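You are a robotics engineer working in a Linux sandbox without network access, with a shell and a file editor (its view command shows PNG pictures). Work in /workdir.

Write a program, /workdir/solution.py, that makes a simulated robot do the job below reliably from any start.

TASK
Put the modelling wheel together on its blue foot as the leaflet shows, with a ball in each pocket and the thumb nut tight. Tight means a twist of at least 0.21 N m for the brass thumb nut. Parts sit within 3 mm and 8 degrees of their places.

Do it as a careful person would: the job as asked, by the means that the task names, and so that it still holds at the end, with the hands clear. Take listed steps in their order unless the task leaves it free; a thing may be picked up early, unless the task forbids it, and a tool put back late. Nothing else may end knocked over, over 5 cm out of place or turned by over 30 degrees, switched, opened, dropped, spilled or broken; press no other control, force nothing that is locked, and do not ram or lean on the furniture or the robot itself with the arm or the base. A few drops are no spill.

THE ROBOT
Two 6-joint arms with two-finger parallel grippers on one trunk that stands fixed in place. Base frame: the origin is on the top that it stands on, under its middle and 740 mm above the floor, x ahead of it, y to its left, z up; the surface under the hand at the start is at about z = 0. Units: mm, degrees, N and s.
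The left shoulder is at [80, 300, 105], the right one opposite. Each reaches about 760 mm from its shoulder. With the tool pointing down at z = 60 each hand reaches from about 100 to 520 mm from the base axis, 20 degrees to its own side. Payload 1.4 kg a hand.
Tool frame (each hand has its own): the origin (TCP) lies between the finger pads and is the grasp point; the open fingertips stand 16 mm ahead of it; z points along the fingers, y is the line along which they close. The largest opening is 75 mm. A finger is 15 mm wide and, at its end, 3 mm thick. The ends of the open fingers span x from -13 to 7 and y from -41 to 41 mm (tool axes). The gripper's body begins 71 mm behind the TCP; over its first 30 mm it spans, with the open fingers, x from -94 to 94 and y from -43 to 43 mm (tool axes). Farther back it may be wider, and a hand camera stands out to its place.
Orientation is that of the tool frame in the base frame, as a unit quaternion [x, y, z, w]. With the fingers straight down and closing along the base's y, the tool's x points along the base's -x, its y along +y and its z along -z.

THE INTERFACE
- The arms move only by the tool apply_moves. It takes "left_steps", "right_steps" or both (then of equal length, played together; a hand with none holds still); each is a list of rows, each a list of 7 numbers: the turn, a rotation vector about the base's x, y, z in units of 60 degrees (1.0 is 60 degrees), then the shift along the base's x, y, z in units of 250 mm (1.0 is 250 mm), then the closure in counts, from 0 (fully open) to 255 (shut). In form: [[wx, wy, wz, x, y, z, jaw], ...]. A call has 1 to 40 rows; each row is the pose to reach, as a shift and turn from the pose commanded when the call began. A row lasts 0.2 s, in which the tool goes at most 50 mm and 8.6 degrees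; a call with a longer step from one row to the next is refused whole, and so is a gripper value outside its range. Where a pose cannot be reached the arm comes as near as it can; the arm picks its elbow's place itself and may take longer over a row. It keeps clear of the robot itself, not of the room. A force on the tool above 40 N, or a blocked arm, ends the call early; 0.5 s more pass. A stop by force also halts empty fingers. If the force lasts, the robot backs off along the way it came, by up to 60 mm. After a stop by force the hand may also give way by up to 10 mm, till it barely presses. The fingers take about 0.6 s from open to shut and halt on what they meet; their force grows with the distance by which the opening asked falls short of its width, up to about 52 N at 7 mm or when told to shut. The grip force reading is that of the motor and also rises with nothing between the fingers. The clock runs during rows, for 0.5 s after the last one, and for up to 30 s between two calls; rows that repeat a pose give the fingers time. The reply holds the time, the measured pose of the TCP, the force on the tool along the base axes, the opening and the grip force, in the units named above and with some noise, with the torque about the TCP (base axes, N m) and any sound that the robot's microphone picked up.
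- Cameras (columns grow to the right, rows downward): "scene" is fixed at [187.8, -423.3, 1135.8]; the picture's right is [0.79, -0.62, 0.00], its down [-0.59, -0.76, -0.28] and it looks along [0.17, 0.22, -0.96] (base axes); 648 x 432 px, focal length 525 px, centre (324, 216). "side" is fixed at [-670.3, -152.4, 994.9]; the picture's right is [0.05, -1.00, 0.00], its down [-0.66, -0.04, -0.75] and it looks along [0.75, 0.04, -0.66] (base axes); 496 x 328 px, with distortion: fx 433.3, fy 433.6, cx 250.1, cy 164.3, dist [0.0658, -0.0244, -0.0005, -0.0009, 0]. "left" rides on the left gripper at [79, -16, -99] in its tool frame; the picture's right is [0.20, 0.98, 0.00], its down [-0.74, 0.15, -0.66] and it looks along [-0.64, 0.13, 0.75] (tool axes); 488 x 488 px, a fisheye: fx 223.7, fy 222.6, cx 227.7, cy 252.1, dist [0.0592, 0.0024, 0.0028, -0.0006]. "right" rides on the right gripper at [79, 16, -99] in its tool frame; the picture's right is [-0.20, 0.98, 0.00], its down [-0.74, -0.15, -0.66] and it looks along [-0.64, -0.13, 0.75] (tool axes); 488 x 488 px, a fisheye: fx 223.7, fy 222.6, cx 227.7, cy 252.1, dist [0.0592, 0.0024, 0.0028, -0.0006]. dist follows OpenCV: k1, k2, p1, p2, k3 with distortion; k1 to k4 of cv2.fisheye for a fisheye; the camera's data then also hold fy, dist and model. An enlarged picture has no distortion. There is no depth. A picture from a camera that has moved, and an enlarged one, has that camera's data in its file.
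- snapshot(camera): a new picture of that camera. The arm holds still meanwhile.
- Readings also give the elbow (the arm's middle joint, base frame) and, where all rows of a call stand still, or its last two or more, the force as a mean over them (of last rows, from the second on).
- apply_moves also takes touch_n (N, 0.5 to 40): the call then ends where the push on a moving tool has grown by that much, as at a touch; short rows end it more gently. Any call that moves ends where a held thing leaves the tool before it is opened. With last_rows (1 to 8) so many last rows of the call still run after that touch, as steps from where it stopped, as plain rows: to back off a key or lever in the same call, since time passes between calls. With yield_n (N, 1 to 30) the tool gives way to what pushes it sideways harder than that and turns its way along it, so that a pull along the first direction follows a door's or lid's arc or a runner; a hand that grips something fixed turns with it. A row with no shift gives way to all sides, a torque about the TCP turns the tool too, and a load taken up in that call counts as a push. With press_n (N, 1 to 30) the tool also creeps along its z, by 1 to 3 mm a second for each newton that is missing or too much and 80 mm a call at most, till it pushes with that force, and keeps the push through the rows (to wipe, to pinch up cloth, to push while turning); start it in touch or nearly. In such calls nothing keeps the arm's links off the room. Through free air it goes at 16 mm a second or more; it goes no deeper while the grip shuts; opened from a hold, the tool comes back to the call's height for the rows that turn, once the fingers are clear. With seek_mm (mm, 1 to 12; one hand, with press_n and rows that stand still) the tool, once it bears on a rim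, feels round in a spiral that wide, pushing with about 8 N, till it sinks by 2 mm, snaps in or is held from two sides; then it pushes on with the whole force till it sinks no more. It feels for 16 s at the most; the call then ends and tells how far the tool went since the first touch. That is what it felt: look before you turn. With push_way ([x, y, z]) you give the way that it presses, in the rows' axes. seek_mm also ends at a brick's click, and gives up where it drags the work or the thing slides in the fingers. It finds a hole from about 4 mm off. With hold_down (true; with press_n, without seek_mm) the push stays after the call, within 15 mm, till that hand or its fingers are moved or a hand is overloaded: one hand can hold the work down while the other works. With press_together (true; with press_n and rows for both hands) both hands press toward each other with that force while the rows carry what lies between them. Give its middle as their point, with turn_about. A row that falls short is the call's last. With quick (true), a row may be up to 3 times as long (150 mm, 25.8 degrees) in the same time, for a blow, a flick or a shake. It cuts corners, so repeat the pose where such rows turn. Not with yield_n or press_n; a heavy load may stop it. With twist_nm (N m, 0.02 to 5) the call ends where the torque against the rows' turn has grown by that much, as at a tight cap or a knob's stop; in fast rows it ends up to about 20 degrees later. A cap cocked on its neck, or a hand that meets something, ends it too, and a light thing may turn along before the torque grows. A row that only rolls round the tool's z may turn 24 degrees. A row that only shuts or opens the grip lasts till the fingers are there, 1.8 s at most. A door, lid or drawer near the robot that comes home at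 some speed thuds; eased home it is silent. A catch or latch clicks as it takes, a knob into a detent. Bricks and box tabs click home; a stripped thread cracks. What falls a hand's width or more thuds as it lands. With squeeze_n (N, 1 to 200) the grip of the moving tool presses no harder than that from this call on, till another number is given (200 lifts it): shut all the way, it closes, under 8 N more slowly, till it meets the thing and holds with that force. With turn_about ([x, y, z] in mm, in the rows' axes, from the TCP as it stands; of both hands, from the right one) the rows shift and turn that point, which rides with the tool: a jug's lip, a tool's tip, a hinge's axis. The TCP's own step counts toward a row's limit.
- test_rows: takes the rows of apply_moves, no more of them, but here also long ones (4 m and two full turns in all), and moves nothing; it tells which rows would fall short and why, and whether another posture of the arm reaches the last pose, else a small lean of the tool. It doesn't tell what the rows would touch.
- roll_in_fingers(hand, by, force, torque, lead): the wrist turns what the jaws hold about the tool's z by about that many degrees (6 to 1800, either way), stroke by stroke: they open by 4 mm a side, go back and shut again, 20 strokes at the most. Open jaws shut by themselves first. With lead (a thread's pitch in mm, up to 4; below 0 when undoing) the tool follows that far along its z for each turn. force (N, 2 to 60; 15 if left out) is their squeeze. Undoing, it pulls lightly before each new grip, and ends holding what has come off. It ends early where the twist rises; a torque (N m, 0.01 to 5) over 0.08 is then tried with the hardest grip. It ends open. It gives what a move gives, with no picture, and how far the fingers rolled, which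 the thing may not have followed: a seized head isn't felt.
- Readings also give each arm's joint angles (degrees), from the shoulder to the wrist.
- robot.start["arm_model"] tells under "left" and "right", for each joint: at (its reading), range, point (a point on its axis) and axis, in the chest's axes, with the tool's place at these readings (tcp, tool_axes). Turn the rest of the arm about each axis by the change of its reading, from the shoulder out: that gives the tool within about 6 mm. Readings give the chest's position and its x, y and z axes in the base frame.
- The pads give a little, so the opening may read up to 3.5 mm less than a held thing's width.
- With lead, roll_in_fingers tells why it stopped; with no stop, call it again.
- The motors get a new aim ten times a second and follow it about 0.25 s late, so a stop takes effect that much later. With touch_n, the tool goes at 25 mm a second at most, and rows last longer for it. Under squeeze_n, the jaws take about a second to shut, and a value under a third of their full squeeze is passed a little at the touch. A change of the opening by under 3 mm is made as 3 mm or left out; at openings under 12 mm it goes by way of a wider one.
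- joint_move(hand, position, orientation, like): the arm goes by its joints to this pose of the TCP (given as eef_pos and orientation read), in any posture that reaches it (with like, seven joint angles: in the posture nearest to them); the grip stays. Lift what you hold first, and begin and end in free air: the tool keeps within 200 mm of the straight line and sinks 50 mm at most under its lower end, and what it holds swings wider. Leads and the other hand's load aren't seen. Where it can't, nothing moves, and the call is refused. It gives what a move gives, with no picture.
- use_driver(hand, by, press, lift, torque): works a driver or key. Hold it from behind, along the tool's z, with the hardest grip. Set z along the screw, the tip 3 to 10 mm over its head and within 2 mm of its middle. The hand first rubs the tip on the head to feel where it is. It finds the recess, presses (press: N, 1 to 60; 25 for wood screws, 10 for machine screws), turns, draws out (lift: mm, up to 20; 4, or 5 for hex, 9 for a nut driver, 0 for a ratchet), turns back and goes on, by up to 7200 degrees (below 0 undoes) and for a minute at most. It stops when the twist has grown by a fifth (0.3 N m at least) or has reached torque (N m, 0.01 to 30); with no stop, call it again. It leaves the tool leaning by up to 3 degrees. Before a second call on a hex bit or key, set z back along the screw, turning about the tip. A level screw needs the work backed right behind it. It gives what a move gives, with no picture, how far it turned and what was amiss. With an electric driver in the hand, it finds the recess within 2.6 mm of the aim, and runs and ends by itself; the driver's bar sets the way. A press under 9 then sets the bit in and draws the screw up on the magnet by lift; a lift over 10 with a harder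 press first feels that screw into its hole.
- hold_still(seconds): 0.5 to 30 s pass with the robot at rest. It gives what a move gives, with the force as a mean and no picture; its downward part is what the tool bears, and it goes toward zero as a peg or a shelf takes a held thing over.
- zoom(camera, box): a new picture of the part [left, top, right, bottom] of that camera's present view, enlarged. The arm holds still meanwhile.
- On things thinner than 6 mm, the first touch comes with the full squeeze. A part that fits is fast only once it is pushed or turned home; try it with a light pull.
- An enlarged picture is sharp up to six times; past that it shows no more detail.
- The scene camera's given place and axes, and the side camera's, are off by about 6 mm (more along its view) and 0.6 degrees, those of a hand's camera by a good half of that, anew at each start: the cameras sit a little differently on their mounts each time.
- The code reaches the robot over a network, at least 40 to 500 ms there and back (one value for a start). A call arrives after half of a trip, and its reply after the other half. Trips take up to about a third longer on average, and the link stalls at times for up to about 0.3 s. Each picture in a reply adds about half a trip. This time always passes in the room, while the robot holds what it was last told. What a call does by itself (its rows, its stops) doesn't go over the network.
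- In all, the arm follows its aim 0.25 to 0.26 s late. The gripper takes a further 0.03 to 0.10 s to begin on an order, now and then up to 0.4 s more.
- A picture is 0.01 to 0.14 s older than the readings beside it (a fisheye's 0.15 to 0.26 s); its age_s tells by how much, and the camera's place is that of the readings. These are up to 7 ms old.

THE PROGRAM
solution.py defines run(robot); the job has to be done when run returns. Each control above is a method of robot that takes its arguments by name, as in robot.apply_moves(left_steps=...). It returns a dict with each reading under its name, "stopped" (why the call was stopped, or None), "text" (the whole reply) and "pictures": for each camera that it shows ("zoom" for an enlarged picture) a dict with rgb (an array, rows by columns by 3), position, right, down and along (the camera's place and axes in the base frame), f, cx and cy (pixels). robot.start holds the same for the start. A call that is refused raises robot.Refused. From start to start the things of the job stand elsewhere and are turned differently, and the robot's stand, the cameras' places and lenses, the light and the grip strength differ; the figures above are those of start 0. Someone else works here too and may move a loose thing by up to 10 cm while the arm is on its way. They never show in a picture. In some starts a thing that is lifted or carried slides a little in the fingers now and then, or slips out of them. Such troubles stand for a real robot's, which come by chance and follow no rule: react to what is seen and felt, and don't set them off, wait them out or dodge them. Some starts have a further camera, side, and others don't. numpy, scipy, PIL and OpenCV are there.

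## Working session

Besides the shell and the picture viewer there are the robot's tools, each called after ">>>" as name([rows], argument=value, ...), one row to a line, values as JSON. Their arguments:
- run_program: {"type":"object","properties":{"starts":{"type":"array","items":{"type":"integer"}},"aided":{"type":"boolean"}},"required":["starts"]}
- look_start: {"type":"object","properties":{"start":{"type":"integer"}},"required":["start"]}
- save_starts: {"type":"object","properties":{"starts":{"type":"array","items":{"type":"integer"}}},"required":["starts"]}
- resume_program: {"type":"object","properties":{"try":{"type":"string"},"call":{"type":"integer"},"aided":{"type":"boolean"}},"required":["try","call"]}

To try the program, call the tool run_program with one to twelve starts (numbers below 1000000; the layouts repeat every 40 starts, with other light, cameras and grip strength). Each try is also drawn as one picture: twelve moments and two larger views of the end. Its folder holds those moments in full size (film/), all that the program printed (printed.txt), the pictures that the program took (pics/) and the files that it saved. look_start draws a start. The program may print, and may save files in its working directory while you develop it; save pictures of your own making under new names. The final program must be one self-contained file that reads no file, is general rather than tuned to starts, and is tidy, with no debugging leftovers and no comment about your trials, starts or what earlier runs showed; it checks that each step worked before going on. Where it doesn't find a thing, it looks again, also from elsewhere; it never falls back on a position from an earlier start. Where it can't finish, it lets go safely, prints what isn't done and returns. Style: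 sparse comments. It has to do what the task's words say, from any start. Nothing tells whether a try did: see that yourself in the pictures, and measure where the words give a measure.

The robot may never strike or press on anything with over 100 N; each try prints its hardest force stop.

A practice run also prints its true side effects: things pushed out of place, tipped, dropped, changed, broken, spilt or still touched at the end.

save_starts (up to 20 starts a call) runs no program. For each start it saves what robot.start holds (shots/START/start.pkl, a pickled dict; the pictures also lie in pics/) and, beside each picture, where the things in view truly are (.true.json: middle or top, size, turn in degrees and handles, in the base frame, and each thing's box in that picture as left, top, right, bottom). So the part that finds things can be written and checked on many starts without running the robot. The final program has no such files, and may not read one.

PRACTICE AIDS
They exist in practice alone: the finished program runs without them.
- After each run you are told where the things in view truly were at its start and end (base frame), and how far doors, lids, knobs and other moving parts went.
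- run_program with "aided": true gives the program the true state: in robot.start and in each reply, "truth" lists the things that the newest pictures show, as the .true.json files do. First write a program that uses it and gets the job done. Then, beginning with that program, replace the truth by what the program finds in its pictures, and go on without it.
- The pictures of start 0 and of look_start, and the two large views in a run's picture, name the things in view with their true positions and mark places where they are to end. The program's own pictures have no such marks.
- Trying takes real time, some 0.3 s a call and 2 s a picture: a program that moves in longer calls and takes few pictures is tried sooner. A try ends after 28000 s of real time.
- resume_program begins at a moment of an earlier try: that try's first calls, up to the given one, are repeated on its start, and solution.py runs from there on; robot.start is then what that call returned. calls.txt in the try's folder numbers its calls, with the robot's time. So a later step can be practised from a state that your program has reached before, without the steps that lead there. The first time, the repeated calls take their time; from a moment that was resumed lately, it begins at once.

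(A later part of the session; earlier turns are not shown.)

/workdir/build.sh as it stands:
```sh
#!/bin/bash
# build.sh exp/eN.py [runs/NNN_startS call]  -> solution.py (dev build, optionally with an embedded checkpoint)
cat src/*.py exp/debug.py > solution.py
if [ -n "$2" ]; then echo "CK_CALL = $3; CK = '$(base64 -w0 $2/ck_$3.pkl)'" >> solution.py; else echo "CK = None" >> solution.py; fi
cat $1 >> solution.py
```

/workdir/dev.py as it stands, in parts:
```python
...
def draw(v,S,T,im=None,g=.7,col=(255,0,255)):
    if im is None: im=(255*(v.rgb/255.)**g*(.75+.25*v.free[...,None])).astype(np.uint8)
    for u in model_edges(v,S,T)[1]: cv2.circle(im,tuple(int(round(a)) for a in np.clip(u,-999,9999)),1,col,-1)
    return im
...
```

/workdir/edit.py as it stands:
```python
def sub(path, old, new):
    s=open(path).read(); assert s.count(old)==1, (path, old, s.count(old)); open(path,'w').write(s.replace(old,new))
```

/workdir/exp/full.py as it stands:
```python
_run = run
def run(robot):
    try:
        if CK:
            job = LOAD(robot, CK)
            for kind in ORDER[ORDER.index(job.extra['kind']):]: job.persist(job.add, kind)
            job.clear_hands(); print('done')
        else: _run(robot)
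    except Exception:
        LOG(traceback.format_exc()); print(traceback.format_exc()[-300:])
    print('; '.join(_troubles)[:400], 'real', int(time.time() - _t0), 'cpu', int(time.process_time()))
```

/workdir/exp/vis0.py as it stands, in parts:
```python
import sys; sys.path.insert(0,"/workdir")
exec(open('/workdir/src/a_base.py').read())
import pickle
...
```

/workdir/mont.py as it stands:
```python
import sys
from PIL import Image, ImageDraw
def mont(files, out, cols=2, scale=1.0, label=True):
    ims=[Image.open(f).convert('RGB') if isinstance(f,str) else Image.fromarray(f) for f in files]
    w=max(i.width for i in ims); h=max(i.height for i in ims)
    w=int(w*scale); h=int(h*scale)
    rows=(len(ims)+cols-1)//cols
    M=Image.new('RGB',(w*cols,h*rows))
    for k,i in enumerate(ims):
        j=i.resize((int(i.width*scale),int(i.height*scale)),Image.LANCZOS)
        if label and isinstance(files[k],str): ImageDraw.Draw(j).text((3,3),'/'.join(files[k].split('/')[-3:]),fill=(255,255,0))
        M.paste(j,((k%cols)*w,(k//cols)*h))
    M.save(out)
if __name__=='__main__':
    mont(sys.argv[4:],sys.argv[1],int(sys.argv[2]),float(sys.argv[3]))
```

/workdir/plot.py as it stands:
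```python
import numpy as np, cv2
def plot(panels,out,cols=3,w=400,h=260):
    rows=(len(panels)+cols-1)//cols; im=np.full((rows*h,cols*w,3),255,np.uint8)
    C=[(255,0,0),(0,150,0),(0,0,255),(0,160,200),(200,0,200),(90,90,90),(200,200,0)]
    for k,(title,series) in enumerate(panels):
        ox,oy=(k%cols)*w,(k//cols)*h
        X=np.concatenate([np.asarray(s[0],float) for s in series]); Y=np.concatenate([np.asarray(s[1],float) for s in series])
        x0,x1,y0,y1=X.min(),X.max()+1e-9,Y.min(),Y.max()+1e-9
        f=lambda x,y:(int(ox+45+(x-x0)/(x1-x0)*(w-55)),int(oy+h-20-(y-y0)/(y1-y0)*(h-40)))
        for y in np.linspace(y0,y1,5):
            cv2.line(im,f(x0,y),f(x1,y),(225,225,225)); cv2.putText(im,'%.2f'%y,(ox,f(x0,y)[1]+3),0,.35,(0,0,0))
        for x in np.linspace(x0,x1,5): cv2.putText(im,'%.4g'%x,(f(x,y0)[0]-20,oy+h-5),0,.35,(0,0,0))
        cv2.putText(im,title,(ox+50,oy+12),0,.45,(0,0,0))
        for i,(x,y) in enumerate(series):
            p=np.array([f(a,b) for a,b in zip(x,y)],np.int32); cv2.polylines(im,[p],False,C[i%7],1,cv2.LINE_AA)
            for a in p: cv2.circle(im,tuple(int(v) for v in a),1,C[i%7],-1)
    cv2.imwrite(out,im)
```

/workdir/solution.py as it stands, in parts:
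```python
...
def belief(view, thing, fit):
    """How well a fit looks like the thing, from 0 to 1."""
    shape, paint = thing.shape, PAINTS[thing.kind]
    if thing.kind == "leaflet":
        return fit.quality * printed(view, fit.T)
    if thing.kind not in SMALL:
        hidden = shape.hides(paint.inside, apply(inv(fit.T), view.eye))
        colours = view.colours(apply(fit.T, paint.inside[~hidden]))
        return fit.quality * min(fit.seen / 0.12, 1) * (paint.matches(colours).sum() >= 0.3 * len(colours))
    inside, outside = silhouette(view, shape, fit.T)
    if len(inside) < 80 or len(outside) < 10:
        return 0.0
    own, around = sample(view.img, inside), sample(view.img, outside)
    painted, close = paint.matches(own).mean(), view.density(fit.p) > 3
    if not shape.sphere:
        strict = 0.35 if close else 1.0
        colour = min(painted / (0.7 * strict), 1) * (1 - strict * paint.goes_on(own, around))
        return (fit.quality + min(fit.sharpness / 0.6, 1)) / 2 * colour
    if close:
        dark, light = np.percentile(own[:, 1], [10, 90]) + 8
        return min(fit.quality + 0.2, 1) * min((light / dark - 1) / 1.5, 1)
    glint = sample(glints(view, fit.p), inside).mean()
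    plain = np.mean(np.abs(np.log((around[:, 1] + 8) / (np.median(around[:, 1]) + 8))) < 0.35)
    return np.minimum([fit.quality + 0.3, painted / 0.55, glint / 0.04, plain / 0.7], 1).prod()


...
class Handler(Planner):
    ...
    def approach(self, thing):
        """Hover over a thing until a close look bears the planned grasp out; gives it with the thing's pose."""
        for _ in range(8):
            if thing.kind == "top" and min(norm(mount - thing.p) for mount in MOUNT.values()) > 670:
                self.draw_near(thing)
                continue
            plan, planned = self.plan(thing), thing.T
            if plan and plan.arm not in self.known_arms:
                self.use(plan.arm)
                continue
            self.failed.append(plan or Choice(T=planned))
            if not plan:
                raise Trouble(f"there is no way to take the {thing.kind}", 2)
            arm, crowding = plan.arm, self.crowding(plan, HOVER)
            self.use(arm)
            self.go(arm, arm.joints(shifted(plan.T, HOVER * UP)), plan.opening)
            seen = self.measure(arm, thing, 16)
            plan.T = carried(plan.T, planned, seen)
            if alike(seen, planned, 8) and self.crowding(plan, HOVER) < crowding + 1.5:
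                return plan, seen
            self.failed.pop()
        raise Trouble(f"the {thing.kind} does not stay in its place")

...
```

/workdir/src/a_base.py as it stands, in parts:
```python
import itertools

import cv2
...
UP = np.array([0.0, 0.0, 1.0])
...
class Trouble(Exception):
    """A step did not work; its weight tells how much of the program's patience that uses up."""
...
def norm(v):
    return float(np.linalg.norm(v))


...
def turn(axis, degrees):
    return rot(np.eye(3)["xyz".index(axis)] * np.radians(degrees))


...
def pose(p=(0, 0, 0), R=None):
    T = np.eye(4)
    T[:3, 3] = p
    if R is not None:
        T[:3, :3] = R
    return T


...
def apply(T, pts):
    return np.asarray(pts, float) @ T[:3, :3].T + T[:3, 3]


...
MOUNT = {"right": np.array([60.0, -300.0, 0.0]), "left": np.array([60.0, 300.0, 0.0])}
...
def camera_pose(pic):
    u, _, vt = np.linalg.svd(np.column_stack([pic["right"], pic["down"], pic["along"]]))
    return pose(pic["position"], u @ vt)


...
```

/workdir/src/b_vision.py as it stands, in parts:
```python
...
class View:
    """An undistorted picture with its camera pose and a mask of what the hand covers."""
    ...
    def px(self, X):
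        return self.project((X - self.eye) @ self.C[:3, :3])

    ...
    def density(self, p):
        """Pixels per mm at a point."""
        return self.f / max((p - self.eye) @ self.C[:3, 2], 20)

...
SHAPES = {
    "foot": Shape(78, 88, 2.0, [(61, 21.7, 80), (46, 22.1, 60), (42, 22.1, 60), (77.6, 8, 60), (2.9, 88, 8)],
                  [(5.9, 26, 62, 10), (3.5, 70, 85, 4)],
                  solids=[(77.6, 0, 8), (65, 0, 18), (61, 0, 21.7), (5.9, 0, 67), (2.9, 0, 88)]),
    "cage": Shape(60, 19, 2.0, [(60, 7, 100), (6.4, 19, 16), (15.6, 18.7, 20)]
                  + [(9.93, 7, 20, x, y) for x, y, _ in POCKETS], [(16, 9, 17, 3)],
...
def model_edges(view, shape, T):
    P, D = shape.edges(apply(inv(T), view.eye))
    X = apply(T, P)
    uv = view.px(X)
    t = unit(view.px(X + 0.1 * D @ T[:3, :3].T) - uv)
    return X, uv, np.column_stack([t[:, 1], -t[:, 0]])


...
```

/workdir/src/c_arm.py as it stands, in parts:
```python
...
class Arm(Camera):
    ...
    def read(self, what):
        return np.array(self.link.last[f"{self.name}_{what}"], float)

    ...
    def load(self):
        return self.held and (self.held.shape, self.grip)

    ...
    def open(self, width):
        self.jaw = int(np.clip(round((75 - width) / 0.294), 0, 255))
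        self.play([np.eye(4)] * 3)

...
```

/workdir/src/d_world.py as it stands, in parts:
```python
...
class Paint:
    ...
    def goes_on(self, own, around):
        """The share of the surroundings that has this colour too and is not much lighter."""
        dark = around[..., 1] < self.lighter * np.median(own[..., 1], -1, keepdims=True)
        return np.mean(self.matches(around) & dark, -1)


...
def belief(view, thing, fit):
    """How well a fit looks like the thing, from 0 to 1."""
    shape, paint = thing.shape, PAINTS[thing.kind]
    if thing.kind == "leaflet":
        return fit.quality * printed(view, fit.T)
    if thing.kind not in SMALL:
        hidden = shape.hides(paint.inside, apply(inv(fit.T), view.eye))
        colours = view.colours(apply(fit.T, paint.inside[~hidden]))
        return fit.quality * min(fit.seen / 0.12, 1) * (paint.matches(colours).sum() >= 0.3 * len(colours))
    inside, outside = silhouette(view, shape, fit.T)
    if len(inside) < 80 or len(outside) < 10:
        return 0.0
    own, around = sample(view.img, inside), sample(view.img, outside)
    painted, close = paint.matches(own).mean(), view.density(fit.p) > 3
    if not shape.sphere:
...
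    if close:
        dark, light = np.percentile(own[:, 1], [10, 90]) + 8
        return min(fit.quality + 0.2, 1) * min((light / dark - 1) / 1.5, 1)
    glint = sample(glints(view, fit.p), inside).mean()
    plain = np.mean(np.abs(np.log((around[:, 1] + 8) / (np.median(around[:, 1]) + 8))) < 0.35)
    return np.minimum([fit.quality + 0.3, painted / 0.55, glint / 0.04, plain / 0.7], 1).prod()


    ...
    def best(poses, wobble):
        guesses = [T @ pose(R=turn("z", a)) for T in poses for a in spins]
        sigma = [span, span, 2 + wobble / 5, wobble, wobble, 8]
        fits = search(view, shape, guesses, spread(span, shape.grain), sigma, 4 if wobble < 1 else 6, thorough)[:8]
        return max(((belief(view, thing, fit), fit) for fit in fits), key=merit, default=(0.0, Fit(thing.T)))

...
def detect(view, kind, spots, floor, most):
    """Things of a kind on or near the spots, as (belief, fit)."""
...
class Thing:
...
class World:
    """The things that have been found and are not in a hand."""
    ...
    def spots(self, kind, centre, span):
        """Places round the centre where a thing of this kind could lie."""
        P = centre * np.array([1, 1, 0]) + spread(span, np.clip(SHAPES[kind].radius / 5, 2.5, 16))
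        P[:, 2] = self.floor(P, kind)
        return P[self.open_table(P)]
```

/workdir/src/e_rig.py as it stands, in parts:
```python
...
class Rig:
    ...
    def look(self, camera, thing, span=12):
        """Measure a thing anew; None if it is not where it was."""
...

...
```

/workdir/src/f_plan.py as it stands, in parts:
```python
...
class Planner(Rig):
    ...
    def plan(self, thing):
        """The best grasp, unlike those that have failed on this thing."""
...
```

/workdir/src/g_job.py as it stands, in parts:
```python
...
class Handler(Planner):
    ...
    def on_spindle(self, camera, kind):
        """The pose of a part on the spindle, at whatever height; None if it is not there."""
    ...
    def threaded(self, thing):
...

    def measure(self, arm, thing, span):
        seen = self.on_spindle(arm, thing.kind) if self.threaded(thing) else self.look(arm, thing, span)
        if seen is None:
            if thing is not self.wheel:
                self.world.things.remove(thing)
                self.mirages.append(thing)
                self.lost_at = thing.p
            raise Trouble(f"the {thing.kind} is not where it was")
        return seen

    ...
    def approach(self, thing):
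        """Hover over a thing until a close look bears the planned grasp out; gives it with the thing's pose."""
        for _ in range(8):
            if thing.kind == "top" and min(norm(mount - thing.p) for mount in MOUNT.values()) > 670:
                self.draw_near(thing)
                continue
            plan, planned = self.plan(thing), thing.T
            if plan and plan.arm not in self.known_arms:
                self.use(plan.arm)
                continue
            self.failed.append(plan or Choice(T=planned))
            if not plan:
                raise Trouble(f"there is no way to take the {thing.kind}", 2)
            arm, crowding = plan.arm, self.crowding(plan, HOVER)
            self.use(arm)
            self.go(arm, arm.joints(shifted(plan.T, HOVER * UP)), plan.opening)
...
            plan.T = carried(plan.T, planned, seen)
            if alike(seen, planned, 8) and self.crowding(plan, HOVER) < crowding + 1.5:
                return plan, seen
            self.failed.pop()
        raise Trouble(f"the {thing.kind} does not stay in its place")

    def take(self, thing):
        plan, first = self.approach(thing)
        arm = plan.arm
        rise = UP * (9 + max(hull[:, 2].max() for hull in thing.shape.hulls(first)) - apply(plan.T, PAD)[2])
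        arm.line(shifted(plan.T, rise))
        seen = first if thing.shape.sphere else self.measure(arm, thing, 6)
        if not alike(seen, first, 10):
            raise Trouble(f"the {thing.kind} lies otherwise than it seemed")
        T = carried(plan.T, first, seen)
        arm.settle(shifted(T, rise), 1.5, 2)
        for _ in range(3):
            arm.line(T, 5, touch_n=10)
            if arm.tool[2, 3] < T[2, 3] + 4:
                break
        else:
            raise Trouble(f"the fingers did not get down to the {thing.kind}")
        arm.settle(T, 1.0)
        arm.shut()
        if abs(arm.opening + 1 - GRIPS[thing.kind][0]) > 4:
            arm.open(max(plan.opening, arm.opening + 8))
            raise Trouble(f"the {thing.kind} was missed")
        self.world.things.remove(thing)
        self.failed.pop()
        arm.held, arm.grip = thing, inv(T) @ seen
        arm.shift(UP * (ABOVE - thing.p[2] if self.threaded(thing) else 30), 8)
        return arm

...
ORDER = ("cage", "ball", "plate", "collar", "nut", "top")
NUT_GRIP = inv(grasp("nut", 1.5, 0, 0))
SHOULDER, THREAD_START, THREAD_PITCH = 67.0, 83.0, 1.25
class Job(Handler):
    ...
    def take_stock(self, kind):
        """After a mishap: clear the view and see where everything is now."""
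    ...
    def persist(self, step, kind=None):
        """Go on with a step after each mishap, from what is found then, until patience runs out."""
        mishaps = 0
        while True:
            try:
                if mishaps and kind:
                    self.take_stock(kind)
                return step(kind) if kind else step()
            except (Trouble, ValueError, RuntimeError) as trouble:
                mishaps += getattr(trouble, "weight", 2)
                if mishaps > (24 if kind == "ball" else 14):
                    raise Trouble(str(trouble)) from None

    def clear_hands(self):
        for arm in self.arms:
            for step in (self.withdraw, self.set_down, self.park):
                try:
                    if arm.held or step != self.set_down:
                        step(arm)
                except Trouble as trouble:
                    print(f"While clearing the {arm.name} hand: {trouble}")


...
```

View /workdir/tmp/m.png

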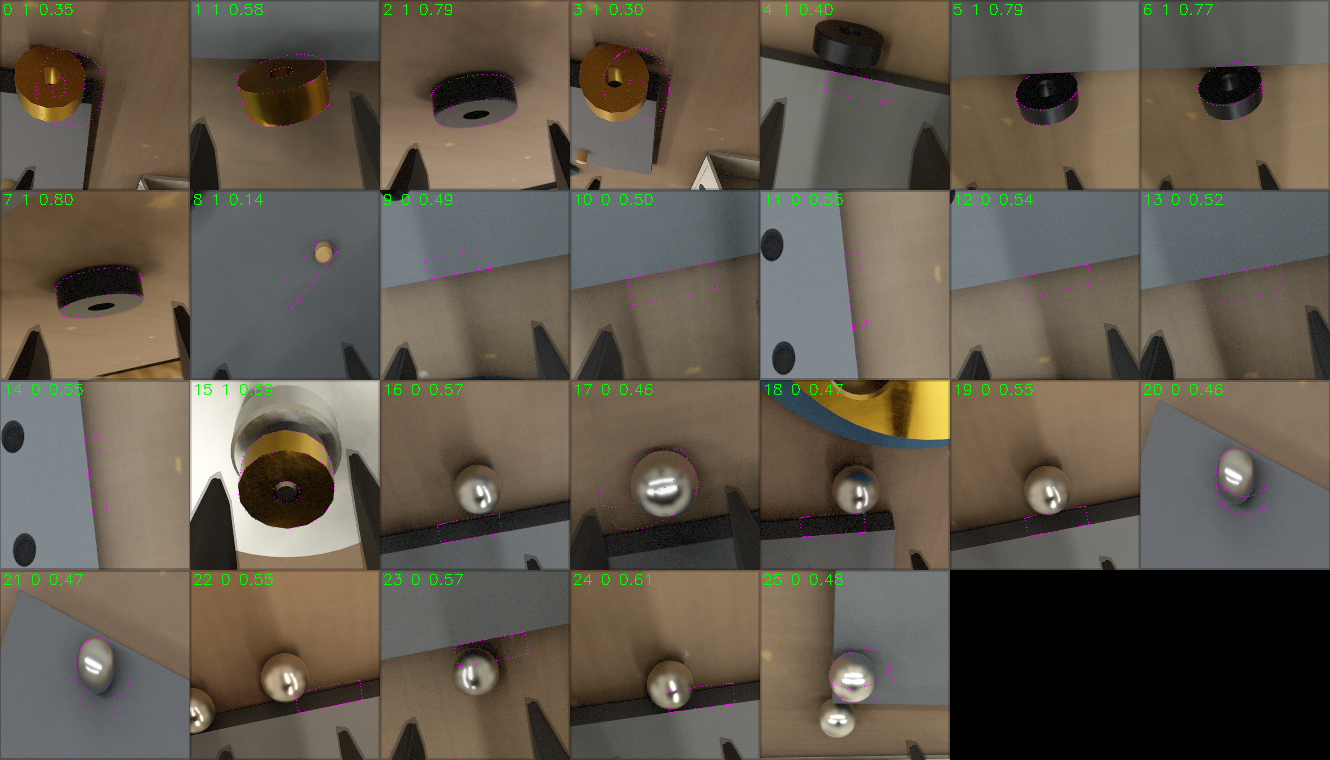

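```bash
cd /workdir && cat > ed1.py <<'E'
from edit import sub
sub('src/d_world.py','''        strict = 0.35 if close else 1.0
        colour = min(painted / (0.7 * strict), 1) * (1 - strict * paint.goes_on(own, around))
        return (fit.quality + min(fit.sharpness / 0.5, 1)) / 2 * colour
''','''        enough, strict = (0.16 if thing.kind == "nut" else 0.4, 0.35) if close else (0.7, 1.0)
        colour = min(painted / enough, 1) * (1 - strict * paint.goes_on(own, around))
        return (fit.quality + np.interp(fit.sharpness, [0.1, 0.5], [0, 1])) / 2 * colour
''')
sub('src/g_job.py','''            seen = self.measure(arm, thing, 16)
            plan.T = carried''','''            seen = self.measure(arm, thing, 16 if thing.shape.sphere else 26)
            plan.T = carried''')
E
python ed1.py; cat > exp/q5.py <<'E'
exec(open('/workdir/dev.py').read())
import os,json
from multiprocessing import Pool
cv2.setNumThreads(1)
def truth(s):
    out={}
    for f in glob.glob(f'shots/{s%40}/**/*.true.json',recursive=True)+glob.glob(f'shots/{s%40+40}/**/*.true.json',recursive=True):
        d=json.load(open(f)); d=d if isinstance(d,list) else d.get('things',d)
        for t in d: out[t['name'].split()[-1]]=t
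    return out
def work(r):
    tr=truth(int(r.split('start')[1])); w=World(); b=tr['board']
    res=[]
    notes={l.split()[3]:np.array(l.split('mark [')[1].split(']')[0].split(),float) for l in reversed(open(f'runs/{r}/log.txt').readlines()[:60]) if ' note ' in l}
    off=notes['board']*[1,1,0]-np.array(b['centre'])*[1,1,0]
    w.things.append(Thing('board',pose(notes['board'],turn('z',b['yaw']))))
    for kind in ('collar','nut'):
        if kind not in tr: continue
        c=np.array(tr[kind]['centre'])+off; best=[0,0]; t0=time.process_time()
        for f in sorted(glob.glob(f'runs/{r}/pics/0[0-2]*_zoom.png')):
            p=json.load(open(f[:-4]+'.json'))
            if p['position'][2]<1050: continue
            v=View(cv2.imread(f)[...,::-1].copy(),p['f'],(p['cx'],p['cy']),camera_pose(p))
            if not 0.9<v.density(c): continue
            for s,fit in detect(v,kind,w.spots(kind,notes['board'],300),w.floor,6):
                m=apply(fit.T,UP*5)
                if any(norm((m-notes[k])[:2])<SHAPES[k].radius+8 for k in ('cage','foot','plate','top') if k in notes) or m[0]<90 or norm((m-MOUNT['left'])[:2])<150: continue
                i=int(norm((m-c)[:2])>16); best[i]=max(best[i],s)
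        res.append(f"{kind} {best[0]:.2f}/{best[1]:.2f}{' edge' if tr[kind]['tilt']>20 else ''} {time.process_time()-t0:.0f}s")
    return r[4:]+' '+' '.join(res)
if __name__=='__main__':
    with Pool(2) as p:
        for l in p.imap(work,[r for r in sorted(os.listdir('runs')) if r[:3]=='029' or r in ('026_start40','026_start3','023_start7','023_start43')]): print(l,flush=True)
E
OMP_NUM_THREADS=1 OPENBLAS_NUM_THREADS=1 timeout 570 python exp/q5.py
```

```text
start43 collar 0.00/0.00 0s nut 0.00/0.00 edge 0s
start7 collar 0.98/0.69 23s nut 0.87/0.75 edge 17s
start3 collar 0.00/1.00 22s nut 0.00/0.85 edge 14s
start40 collar 0.91/0.82 edge 23s nut 0.98/0.79 15s
start40 collar 0.91/0.82 edge 24s nut 0.98/0.74 16s
start52 collar 0.98/0.73 23s nut 0.98/0.59 12s
start80 collar 0.83/0.86 edge 27s nut 0.98/0.61 13s
start82 collar 0.98/0.00 28s nut 0.00/0.57 19s
start83 collar 0.00/0.98 20s nut 0.00/0.71 edge 11s
start85 collar 0.88/0.61 28s nut 0.96/0.00 16s
start86 collar 0.98/0.52 27s nut 1.00/0.68 18s
start87 collar 0.00/0.97 21s nut 0.87/0.88 edge 16s
start91 collar 0.98/0.00 27s nut 0.99/0.57 12s
start95 collar 0.99/0.52 25s nut 0.98/0.00 14s
start97 collar 0.00/1.00 24s nut 0.00/0.97 14s
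start99 collar 0.98/0.51 24s nut 0.98/0.49 14s
```

```bash
cd /workdir && python - <<'E'
s=open('exp/q5.py').read()
s=s.replace("i=int(norm((m-c)[:2])>16); best[i]=max(best[i],s)","""i=int(norm((m-c)[:2])>30); best[i]=max(best[i],s)
                if s>.66:
                    u=v.px(m); im=cv2.getRectSubPix(draw(v,SHAPES[kind],fit.T,v.rgb.copy()) if 0 else v.rgb,(90,90),tuple(map(float,u))); im=cv2.resize(im,(180,180))
                    for a in (model_edges(v,SHAPES[kind],fit.T)[1][::2]-u+44.75)*2: im[int(np.clip(a[1],0,179)),int(np.clip(a[0],0,179))]=(255,0,255)
                    cv2.putText(im,f'{r[9:]} {kind} {1-i} {s:.2f}',(2,14),0,.45,(0,255,0),1); cv2.imwrite(f'tmp/c/{r}_{kind}_{1-s:.3f}.png',im[...,::-1])""")
s=s.replace("r[:3]=='029' or r in ('026_start40','026_start3','023_start7','023_start43')","r in ('029_start80','029_start83','029_start87','026_start3','026_start40','023_start7')")
open('exp/q6.py','w').write(s)
E
rm -rf tmp/c; mkdir tmp/c; OMP_NUM_THREADS=1 OPENBLAS_NUM_THREADS=1 timeout 570 python exp/q6.py; python - <<'E'
import cv2,glob,numpy as np
ims=[cv2.imread(f) for f in sorted(glob.glob('/workdir/tmp/c/*.png'))]; ims+=[ims[0]*0]*(-len(ims)%8)
cv2.imwrite('/workdir/tmp/m.png',np.vstack([np.hstack(ims[i:i+8]) for i in range(0,len(ims),8)]))
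E
```

```text
start7 collar 0.98/0.69 21s nut 0.87/0.75 edge 15s
start3 collar 0.00/1.00 20s nut 0.70/0.85 edge 12s
start40 collar 0.91/0.82 edge 21s nut 0.98/0.79 14s
start80 collar 0.83/0.86 edge 26s nut 0.98/0.61 12s
start83 collar 0.98/0.59 19s nut 0.00/0.71 edge 10s
start87 collar 0.97/0.48 20s nut 0.88/0.54 edge 15s
```

View /workdir/tmp/m.png

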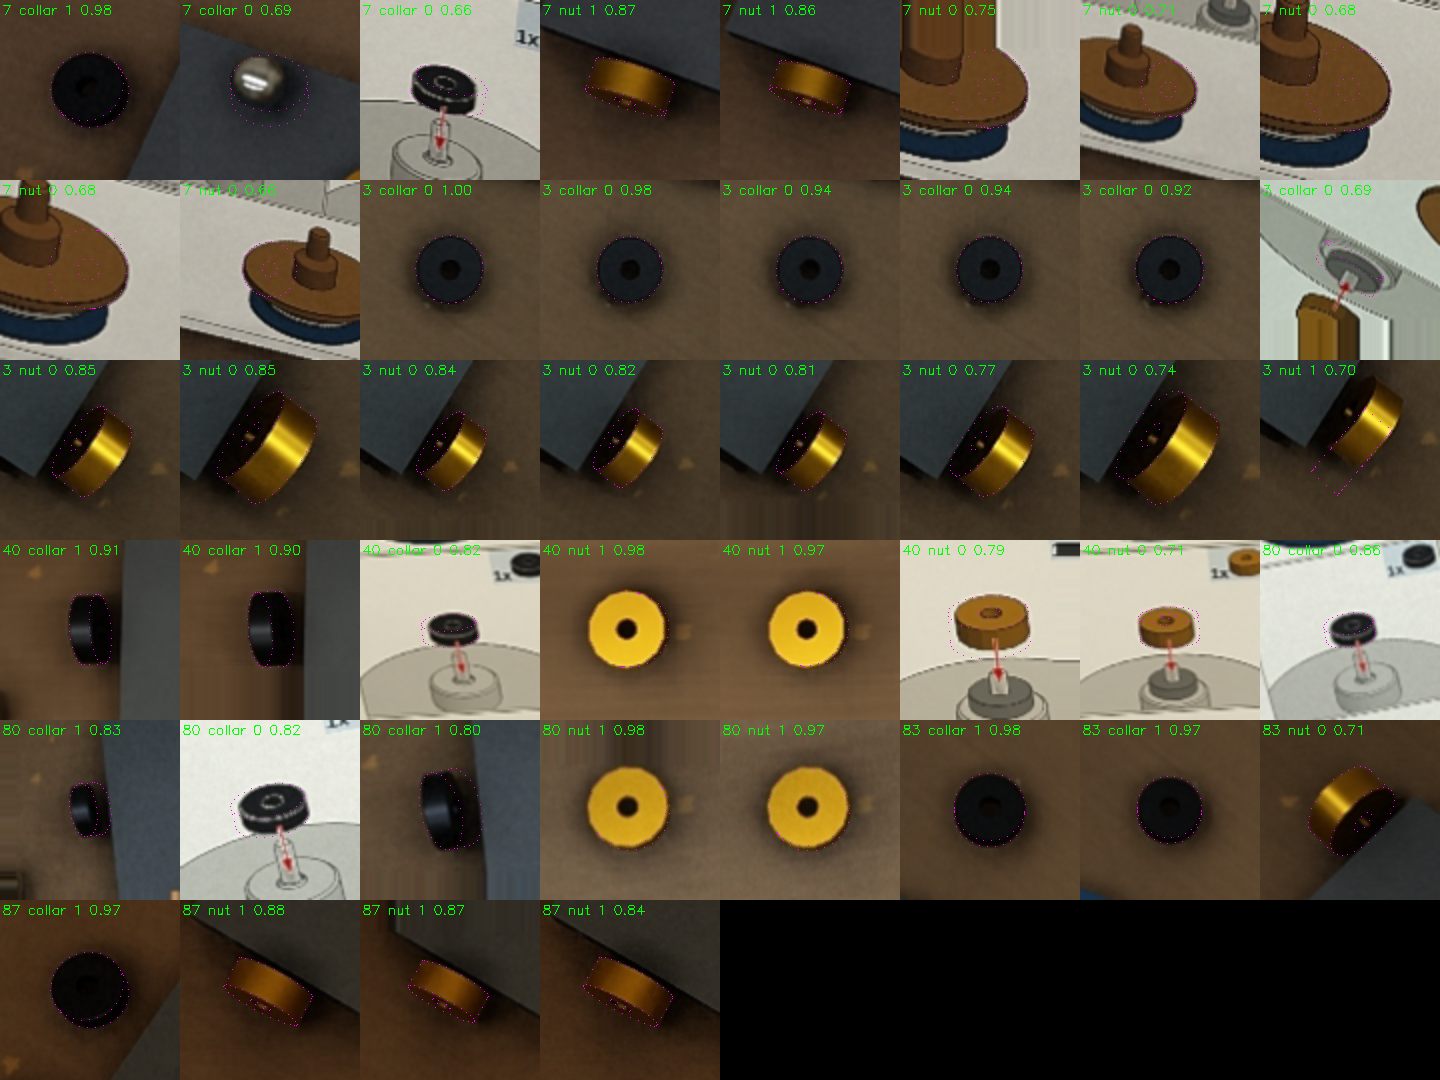

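```bash
cd /workdir && cat > ed1.py <<'E'
from edit import sub
sub('src/a_base.py','import itertools\n','import contextlib\nimport itertools\n')
sub('src/g_job.py','''            try:
                if mishaps and kind:
                    self.take_stock(kind)
                return step(kind) if kind else step()
            except (Trouble, ValueError, RuntimeError) as trouble:
                mishaps += getattr(trouble, "weight", 2)
                if mishaps > (24 if kind == "ball" else 14):
                    raise Trouble(str(trouble)) from None
''','''            try:
                return step(kind) if kind else step()
            except MISHAPS as trouble:
                mishaps += getattr(trouble, "weight", 2)
                if mishaps > (24 if kind == "ball" else 14):
                    raise Trouble(str(trouble)) from None
            for _ in range(3 if kind else 0):
                with contextlib.suppress(*MISHAPS):
                    self.take_stock(kind)
                    break
''')
sub('src/g_job.py','''                except Trouble as trouble:
                    print(f"While clearing''','''                except MISHAPS as trouble:
                    print(f"While clearing''')
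sub('src/g_job.py','''NUT_GRIP =''','''MISHAPS = (Trouble, ValueError, RuntimeError, cv2.error)
NUT_GRIP =''')
sub('src/g_job.py','''    def measure(self, arm, thing, span):
        seen = self.on_spindle(arm, thing.kind) if self.threaded(thing) else self.look(arm, thing, span)
        if seen is None:
            if thing is not self.wheel:
                self.world.things.remove(thing)
                self.mirages.append(thing)
                self.lost_at = thing.p
''','''    def forget(self, thing):
        self.world.things.remove(thing)
        self.mirages.append(thing)
        self.lost_at = thing.p

    def measure(self, arm, thing, span):
        seen = self.on_spindle(arm, thing.kind) if self.threaded(thing) else self.look(arm, thing, span)
        if seen is None:
            if thing is not self.wheel:
                self.forget(thing)
''')
sub('src/g_job.py','''            arm.open(max(plan.opening, arm.opening + 8))
            raise''','''            if arm.opening < 3 and not thing.shape.sphere:
                self.forget(thing)
            arm.open(max(plan.opening, arm.opening + 8))
            raise''')
E
python ed1.py; OMP_NUM_THREADS=1 OPENBLAS_NUM_THREADS=1 timeout 500 python exp/q2.py && python - <<'E'
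import pickle
out=pickle.load(open('/workdir/tmp/q2.pkl','rb'))
for k in ('collar','nut'):
    print(k,'pos',sorted(round(float(o['s']),2) for o in out if o['kind']==k and o['pos'])[:8],'neg',sorted(round(float(o['s']),2) for o in out if o['kind']==k and not o['pos'])[-5:])
E
./build.sh exp/full.py
```

```text
583
collar pos [0.04, 0.36, 0.76, 0.77, 0.79, 0.79, 0.8, 0.8] neg [0.47, 0.48, 0.48, 0.5, 0.55]
nut pos [0.22, 0.28, 0.82, 0.86, 0.86, 0.87, 0.88, 0.89] neg [0.15, 0.25, 0.25, 0.27, 0.39]
```

>>> run_program(starts=[80,120,160,123,127,135,137,132], aided=true)

```text
start 80: the program ran to its end; ended at 933 s after 412 calls; force stops 0; side effects: none; picture: runs/030_start80/film.png
truly, at the start (base frame, mm): brass ball cage middle [304.0, 71.0, 24.0], turned -45.0 degrees; steel ball middle [340.0, -77.0, 10.0], turned 160.0 degrees; steel ball middle [169.0, -83.0, 10.0], turned 144.0 degrees; steel ball middle [486.0, -21.0, 10.0], turned -29.0 degrees; steel ball middle [398.0, 5.0, 10.0], turned -108.0 degrees; steel ball middle [88.0, 131.0, 10.0], turned -120.0 degrees; steel ball middle [141.0, 205.0, 10.0], turned 101.0 degrees; aluminium turning plate middle [575.0, -229.0, 12.0], turned -78.0 degrees; steel collar middle [199.0, 195.0, 13.0], turned -134.0 degrees; round plywood top middle [689.0, -452.0, 48.0], turned 169.0 degrees; brass thumb nut middle [107.0, -114.0, 6.0], turned -71.0 degrees; iron wheel foot middle [361.0, -177.0, 44.0], turned -45.0 degrees; bearing board middle [244.0, 64.0, 13.0], turned -45.0 degrees; leaflet middle [560.0, 92.0, 133.0], turned -43.0 degrees
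truly, at the end (base frame, mm): brass ball cage middle [361.0, -176.0, 32.0], turned -81.0 degrees; steel ball middle [404.0, -170.0, 32.0], turned 45.0 degrees; steel ball middle [334.0, -142.0, 32.0], turned 132.0 degrees; steel ball middle [388.0, -210.0, 32.0], turned -52.0 degrees; steel ball middle [377.0, -135.0, 32.0], turned -130.0 degrees; steel ball middle [345.0, -217.0, 32.0], turned 129.0 degrees; steel ball middle [318.0, -183.0, 32.0], turned -69.0 degrees; aluminium turning plate middle [361.0, -177.0, 54.0], turned -75.0 degrees; steel collar middle [361.0, -177.0, 70.0], turned -154.0 degrees; round plywood top middle [362.0, -176.0, 97.0], turned -151.0 degrees; brass thumb nut middle [361.0, -177.0, 81.0], turned -143.0 degrees
The wheel is assembled and the nut is tight.
169:the plate is not where it was real 1032 cpu 194

start 120: the program ran to its end; ended at 736 s after 408 calls; force stops 0; side effects: none; picture: runs/030_start120/film.png
truly, at the start (base frame, mm): brass ball cage middle [304.0, 71.0, 24.0], turned -45.0 degrees; steel ball middle [340.0, -77.0, 10.0], turned 160.0 degrees; steel ball middle [169.0, -83.0, 10.0], turned 144.0 degrees; steel ball middle [486.0, -21.0, 10.0], turned -29.0 degrees; steel ball middle [398.0, 5.0, 10.0], turned -108.0 degrees; steel ball middle [88.0, 131.0, 10.0], turned -120.0 degrees; steel ball middle [141.0, 205.0, 10.0], turned 101.0 degrees; aluminium turning plate middle [575.0, -229.0, 12.0], turned -78.0 degrees; steel collar middle [199.0, 195.0, 13.0], turned -134.0 degrees; round plywood top middle [689.0, -452.0, 48.0], turned 169.0 degrees; brass thumb nut middle [107.0, -114.0, 6.0], turned -71.0 degrees; iron wheel foot middle [361.0, -177.0, 44.0],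 turned -45.0 degrees; bearing board middle [244.0, 64.0, 13.0], turned -45.0 degrees; leaflet middle [560.0, 92.0, 133.0], turned -43.0 degrees
truly, at the end (base frame, mm): brass ball cage middle [361.0, -177.0, 32.0], turned -98.0 degrees; steel ball middle [404.0, -183.0, 32.0], turned 130.0 degrees; steel ball middle [345.0, -136.0, 32.0], turned 112.0 degrees; steel ball middle [377.0, -217.0, 32.0], turned -47.0 degrees; steel ball middle [388.0, -142.0, 32.0], turned -91.0 degrees; steel ball middle [334.0, -211.0, 32.0], turned 131.0 degrees; steel ball middle [317.0, -170.0, 32.0], turned -66.0 degrees; aluminium turning plate middle [361.0, -176.0, 54.0], turned -78.0 degrees; steel collar middle [361.0, -177.0, 70.0], turned -154.0 degrees; round plywood top middle [362.0, -176.0, 97.0], turned -147.0 degrees; brass thumb nut middle [361.0, -177.0, 81.0], turned -145.0 degrees; iron wheel foot middle [361.0, -177.0, 44.0], turned -45.0 degrees
The wheel is assembled and the nut is tight.
 real 886 cpu 155

start 160: the program ran to its end; ended at 1022 s after 521 calls; force stops 0; side effects: none; picture: runs/030_start160/film.png
truly, at the start (base frame, mm): brass ball cage middle [304.0, 71.0, 24.0], turned -45.0 degrees; steel ball middle [340.0, -77.0, 10.0], turned 160.0 degrees; steel ball middle [169.0, -83.0, 10.0], turned 144.0 degrees; steel ball middle [486.0, -21.0, 10.0], turned -29.0 degrees; steel ball middle [398.0, 5.0, 10.0], turned -108.0 degrees; steel ball middle [88.0, 131.0, 10.0], turned -120.0 degrees; steel ball middle [141.0, 205.0, 10.0], turned 101.0 degrees; aluminium turning plate middle [575.0, -229.0, 12.0], turned -78.0 degrees; steel collar middle [199.0, 195.0, 13.0], turned -134.0 degrees; round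 plywood top middle [689.0, -452.0, 48.0], turned 169.0 degrees; brass thumb nut middle [107.0, -114.0, 6.0], turned -71.0 degrees; iron wheel foot middle [361.0, -177.0, 44.0], turned -45.0 degrees; bearing board middle [244.0, 64.0, 13.0], turned -45.0 degrees; leaflet middle [560.0, 92.0, 133.0], turned -43.0 degrees
truly, at the end (base frame, mm): brass ball cage middle [361.0, -177.0, 32.0], turned -97.0 degrees; steel ball middle [404.0, -182.0, 32.0], turned 34.0 degrees; steel ball middle [344.0, -136.0, 32.0], turned 105.0 degrees; steel ball middle [378.0, -217.0, 32.0], turned -50.0 degrees; steel ball middle [387.0, -142.0, 32.0], turned -160.0 degrees; steel ball middle [335.0, -211.0, 32.0], turned 129.0 degrees; steel ball middle [317.0, -171.0, 32.0], turned -68.0 degrees; aluminium turning plate middle [361.0, -177.0, 54.0], turned -46.0 degrees; steel collar middle [361.0, -177.0, 70.0], turned -167.0 degrees; round plywood top middle [362.0, -176.0, 97.0], turned -154.0 degrees; brass thumb nut middle [361.0, -177.0, 81.0], turned -170.0 degrees; iron wheel foot middle [361.0, -177.0, 44.0], turned -45.0 degrees
The wheel is assembled and the nut is tight.
184:the plate is not where it was; 195:the plate is not where it was; 296:the held thing left the tool; the ; 347:the held thing left the tool; the ; 483:the held thing left the tool; the  real 1128 cpu 226

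start 123: the program ran to its end; ended at 787 s after 407 calls; force stops 0; side effects: none; picture: runs/030_start123/film.png
truly, at the start (base frame, mm): brass ball cage middle [339.0, 35.0, 24.0], turned -45.0 degrees; steel ball middle [273.0, 102.0, 24.0], turned -40.0 degrees; steel ball middle [185.0, 155.0, 10.0], turned -121.0 degrees; steel ball middle [571.0, -69.0, 10.0], turned 127.0 degrees; steel ball middle [95.0, 31.0, 10.0], turned 36.0 degrees; steel ball middle [398.0, -67.0, 10.0], turned 55.0 degrees; steel ball middle [169.0, -121.0, 10.0], turned -96.0 degrees; aluminium turning plate middle [484.0, -360.0, 12.0], turned 140.0 degrees; steel collar middle [466.0, -107.0, 5.0], turned 159.0 degrees; round plywood top middle [776.0, -403.0, 48.0], turned -141.0 degrees; brass thumb nut middle [260.0, 185.0, 14.0], turned 41.0 degrees; iron wheel foot middle [396.0, -212.0, 44.0], turned -45.0 degrees; bearing board middle [279.0, 28.0, 13.0], turned -45.0 degrees; leaflet middle [627.0, 78.0, 133.0], turned -40.0 degrees
truly, at the end (base frame, mm): brass ball cage middle [396.0, -212.0, 32.0], turned -79.0 degrees; steel ball middle [381.0, -253.0, 32.0], turned -139.0 degrees; steel ball middle [352.0, -220.0, 32.0], turned 153.0 degrees; steel ball middle [410.0, -171.0, 32.0], turned 142.0 degrees; steel ball middle [368.0, -178.0, 32.0], turned -58.0 degrees; steel ball middle [439.0, -204.0, 32.0], turned 76.0 degrees; steel ball middle [425.0, -245.0, 32.0], turned 170.0 degrees; aluminium turning plate middle [396.0, -212.0, 54.0], turned 138.0 degrees; steel collar middle [396.0, -212.0, 70.0], turned 116.0 degrees; round plywood top middle [396.0, -212.0, 97.0], turned -114.0 degrees; brass thumb nut middle [396.0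, -212.0, 81.0], turned -11.0 degrees
The wheel is assembled and the nut is tight.
384:the foot is not where it was real 955 cpu 175

start 127: the program ran to its end; ended at 931 s after 417 calls; force stops 0; side effects: none; picture: runs/030_start127/film.png
truly, at the start (base frame, mm): brass ball cage middle [415.0, 135.0, 24.0], turned -90.0 degrees; steel ball middle [469.0, 231.0, 24.0], turned 114.0 degrees; steel ball middle [195.0, 102.0, 10.0], turned -27.0 degrees; steel ball middle [255.0, 312.0, 10.0], turned 58.0 degrees; steel ball middle [487.0, 43.0, 10.0], turned -133.0 degrees; steel ball middle [227.0, 44.0, 10.0], turned 166.0 degrees; steel ball middle [322.0, -220.0, 10.0], turned -169.0 degrees; aluminium turning plate middle [246.0, -421.0, 12.0], turned 50.0 degrees; steel collar middle [313.0, 317.0, 5.0], turned 171.0 degrees; round plywood top middle [566.0, -392.0, 48.0], turned 160.0 degrees; brass thumb nut middle [239.0, 240.0, 14.0], turned 96.0 degrees; bearing board middle [368.0, 172.0, 13.0], turned -90.0 degrees; iron wheel foot middle [280.0, -80.0, 44.0], turned -90.0 degrees; leaflet middle [644.0, -35.0, 133.0], turned -84.0 degrees
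truly, at the end (base frame, mm): brass ball cage middle [280.0, -80.0, 32.0], turned -94.0 degrees; steel ball middle [261.0, -40.0, 32.0], turned -18.0 degrees; steel ball middle [256.0, -116.0, 32.0], turned -66.0 degrees; steel ball middle [299.0, -120.0, 32.0], turned -178.0 degrees; steel ball middle [306.0, -43.0, 32.0], turned 157.0 degrees; steel ball middle [325.0, -83.0, 32.0], turned -147.0 degrees; aluminium turning plate middle [280.0, -80.0, 54.0], turned 114.0 degrees; steel collar middle [280.0, -80.0, 70.0], turned -22.0 degrees; round plywood top middle [280.0, -80.0, 97.0], turned -144.0 degrees; brass thumb nut middle [280.0, -80.0, 81.0], turned -7.0 degrees; bearing board middle [367.0, 172.0, 13.0], turned -90.0 degrees
The wheel is assembled and the nut is tight.
223:the held thing left the tool; the  real 1018 cpu 180

start 135: the program ran to its end; ended at 836 s after 418 calls; force stops 0; side effects: none; picture: runs/030_start135/film.png
truly, at the start (base frame, mm): brass ball cage middle [433.0, 202.0, 16.0], turned -32.0 degrees; steel ball middle [344.0, -63.0, 10.0], turned -28.0 degrees; steel ball middle [461.0, 41.0, 24.0], turned 3.0 degrees; steel ball middle [462.0, -32.0, 24.0], turned -156.0 degrees; steel ball middle [285.0, 221.0, 10.0], turned 38.0 degrees; steel ball middle [498.0, -37.0, 10.0], turned -91.0 degrees; steel ball middle [229.0, -4.0, 10.0], turned 7.0 degrees; aluminium turning plate middle [243.0, -407.0, 12.0], turned -78.0 degrees; steel collar middle [455.0, -177.0, 5.0], turned 23.0 degrees; round plywood top middle [416.0, -642.0, 48.0], turned -115.0 degrees; brass thumb nut middle [158.0, 50.0, 6.0], turned 90.0 degrees; iron wheel foot middle [280.0, -180.0, 44.0], turned -90.0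 degrees; bearing board middle [368.0, 72.0, 13.0], turned -90.0 degrees; leaflet middle [638.0, -167.0, 133.0], turned -88.0 degrees
truly, at the end (base frame, mm): brass ball cage middle [280.0, -180.0, 32.0], turned -156.0 degrees; steel ball middle [324.0, -185.0, 32.0], turned -107.0 degrees; steel ball middle [254.0, -216.0, 32.0], turned -55.0 degrees; steel ball middle [298.0, -221.0, 32.0], turned -173.0 degrees; steel ball middle [237.0, -176.0, 32.0], turned -19.0 degrees; steel ball middle [263.0, -141.0, 32.0], turned -55.0 degrees; steel ball middle [307.0, -145.0, 32.0], turned 59.0 degrees; aluminium turning plate middle [280.0, -180.0, 54.0], turned -35.0 degrees; steel collar middle [280.0, -180.0, 70.0], turned 11.0 degrees; round plywood top middle [280.0, -179.0, 97.0], turned -42.0 degrees; brass thumb nut middle [280.0, -180.0, 81.0], turned 22.0 degrees; lid middle [260.0, 880.0, 106.0], turned -90.0 degrees
The wheel is assembled and the nut is tight.
214:the plate is not where it was real 960 cpu 147

start 137: the program ran to its end; ended at 790 s after 422 calls; force stops 0; side effects: none; picture: runs/030_start137/film.png
truly, at the start (base frame, mm): brass ball cage middle [344.0, 163.0, 22.0], turned -125.0 degrees; steel ball middle [217.0, 186.0, 10.0], turned 172.0 degrees; steel ball middle [320.0, 33.0, 24.0], turned 57.0 degrees; steel ball middle [463.0, -112.0, 10.0], turned -167.0 degrees; steel ball middle [550.0, -89.0, 10.0], turned -3.0 degrees; steel ball middle [300.0, -114.0, 10.0], turned 61.0 degrees; steel ball middle [411.0, -122.0, 10.0], turned -49.0 degrees; aluminium turning plate middle [503.0, -402.0, 12.0], turned 54.0 degrees; steel collar middle [253.0, 91.0, 19.0], turned 65.0 degrees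; round plywood top middle [824.0, -384.0, 48.0], turned -166.0 degrees; brass thumb nut middle [200.0, -150.0, 6.0], turned 152.0 degrees; iron wheel foot middle [396.0, -212.0, 44.0], turned -45.0 degrees; bearing board middle [285.0, 44.0, 13.0], turned -46.0 degrees; leaflet middle [715.0, 13.0, 133.0], turned -44.0 degrees
truly, at the end (base frame, mm): brass ball cage middle [396.0, -212.0, 32.0], turned -171.0 degrees; steel ball middle [361.0, -239.0, 32.0], turned 138.0 degrees; steel ball middle [355.0, -196.0, 32.0], turned -36.0 degrees; steel ball middle [437.0, -228.0, 32.0], turned 169.0 degrees; steel ball middle [402.0, -256.0, 32.0], turned -19.0 degrees; steel ball middle [389.0, -169.0, 32.0], turned 127.0 degrees; steel ball middle [431.0, -185.0, 32.0], turned -74.0 degrees; aluminium turning plate middle [396.0, -212.0, 54.0], turned 77.0 degrees; steel collar middle [396.0, -212.0, 70.0], turned 39.0 degrees; round plywood top middle [395.0, -212.0, 97.0], turned -138.0 degrees; brass thumb nut middle [396.0, -212.0, 81.0], turned 101.0 degrees
The wheel is assembled and the nut is tight.
387:the held thing left the tool; the  real 920 cpu 141

start 132: the program ran to its end; ended at 823 s after 405 calls; force stops 0; side effects: none; picture: runs/030_start132/film.png
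truly, at the start (base frame, mm): brass ball cage middle [269.0, 106.0, 24.0], turned -45.0 degrees; steel ball middle [218.0, -16.0, 24.0], turned -16.0 degrees; steel ball middle [23.0, 100.0, 10.0], turned -8.0 degrees; steel ball middle [151.0, 227.0, 10.0], turned -179.0 degrees; steel ball middle [44.0, 170.0, 10.0], turned -47.0 degrees; steel ball middle [137.0, -81.0, 10.0], turned -134.0 degrees; steel ball middle [523.0, -44.0, 10.0], turned 169.0 degrees; aluminium turning plate middle [440.0, -330.0, 12.0], turned 44.0 degrees; steel collar middle [491.0, 26.0, 5.0], turned 41.0 degrees; round plywood top middle [759.0, -300.0, 48.0], turned -3.0 degrees; brass thumb nut middle [405.0, -42.0, 6.0], turned -131.0 degrees; iron wheel foot middle [325.0, -141.0, 44.0], turned -45.0 degrees; bearing board middle [209.0, 99.0, 13.0], turned -45.0 degrees; leaflet middle [535.0, 175.0, 133.0], turned -43.0 degrees
truly, at the end (base frame, mm): brass ball cage middle [326.0, -141.0, 32.0], turned -79.0 degrees; steel ball middle [370.0, -133.0, 32.0], turned -45.0 degrees; steel ball middle [298.0, -108.0, 32.0], turned -87.0 degrees; steel ball middle [311.0, -183.0, 32.0], turned 39.0 degrees; steel ball middle [282.0, -149.0, 32.0], turned -139.0 degrees; steel ball middle [341.0, -100.0, 32.0], turned -169.0 degrees; steel ball middle [354.0, -174.0, 32.0], turned 157.0 degrees; aluminium turning plate middle [326.0, -141.0, 54.0], turned 63.0 degrees; steel collar middle [325.0, -141.0, 70.0], turned 23.0 degrees; round plywood top middle [325.0, -141.0, 97.0], turned 22.0 degrees; brass thumb nut middle [325.0, -141.0, 81.0], turned -154.0 degrees; bearing board middle [209.0, 99.0, 13.0], turned -45.0 degrees; iron wheel foot middle [325.0, -141.0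, 44.0], turned -45.0 degrees
The wheel is assembled and the nut is tight.
 real 954 cpu 165
```

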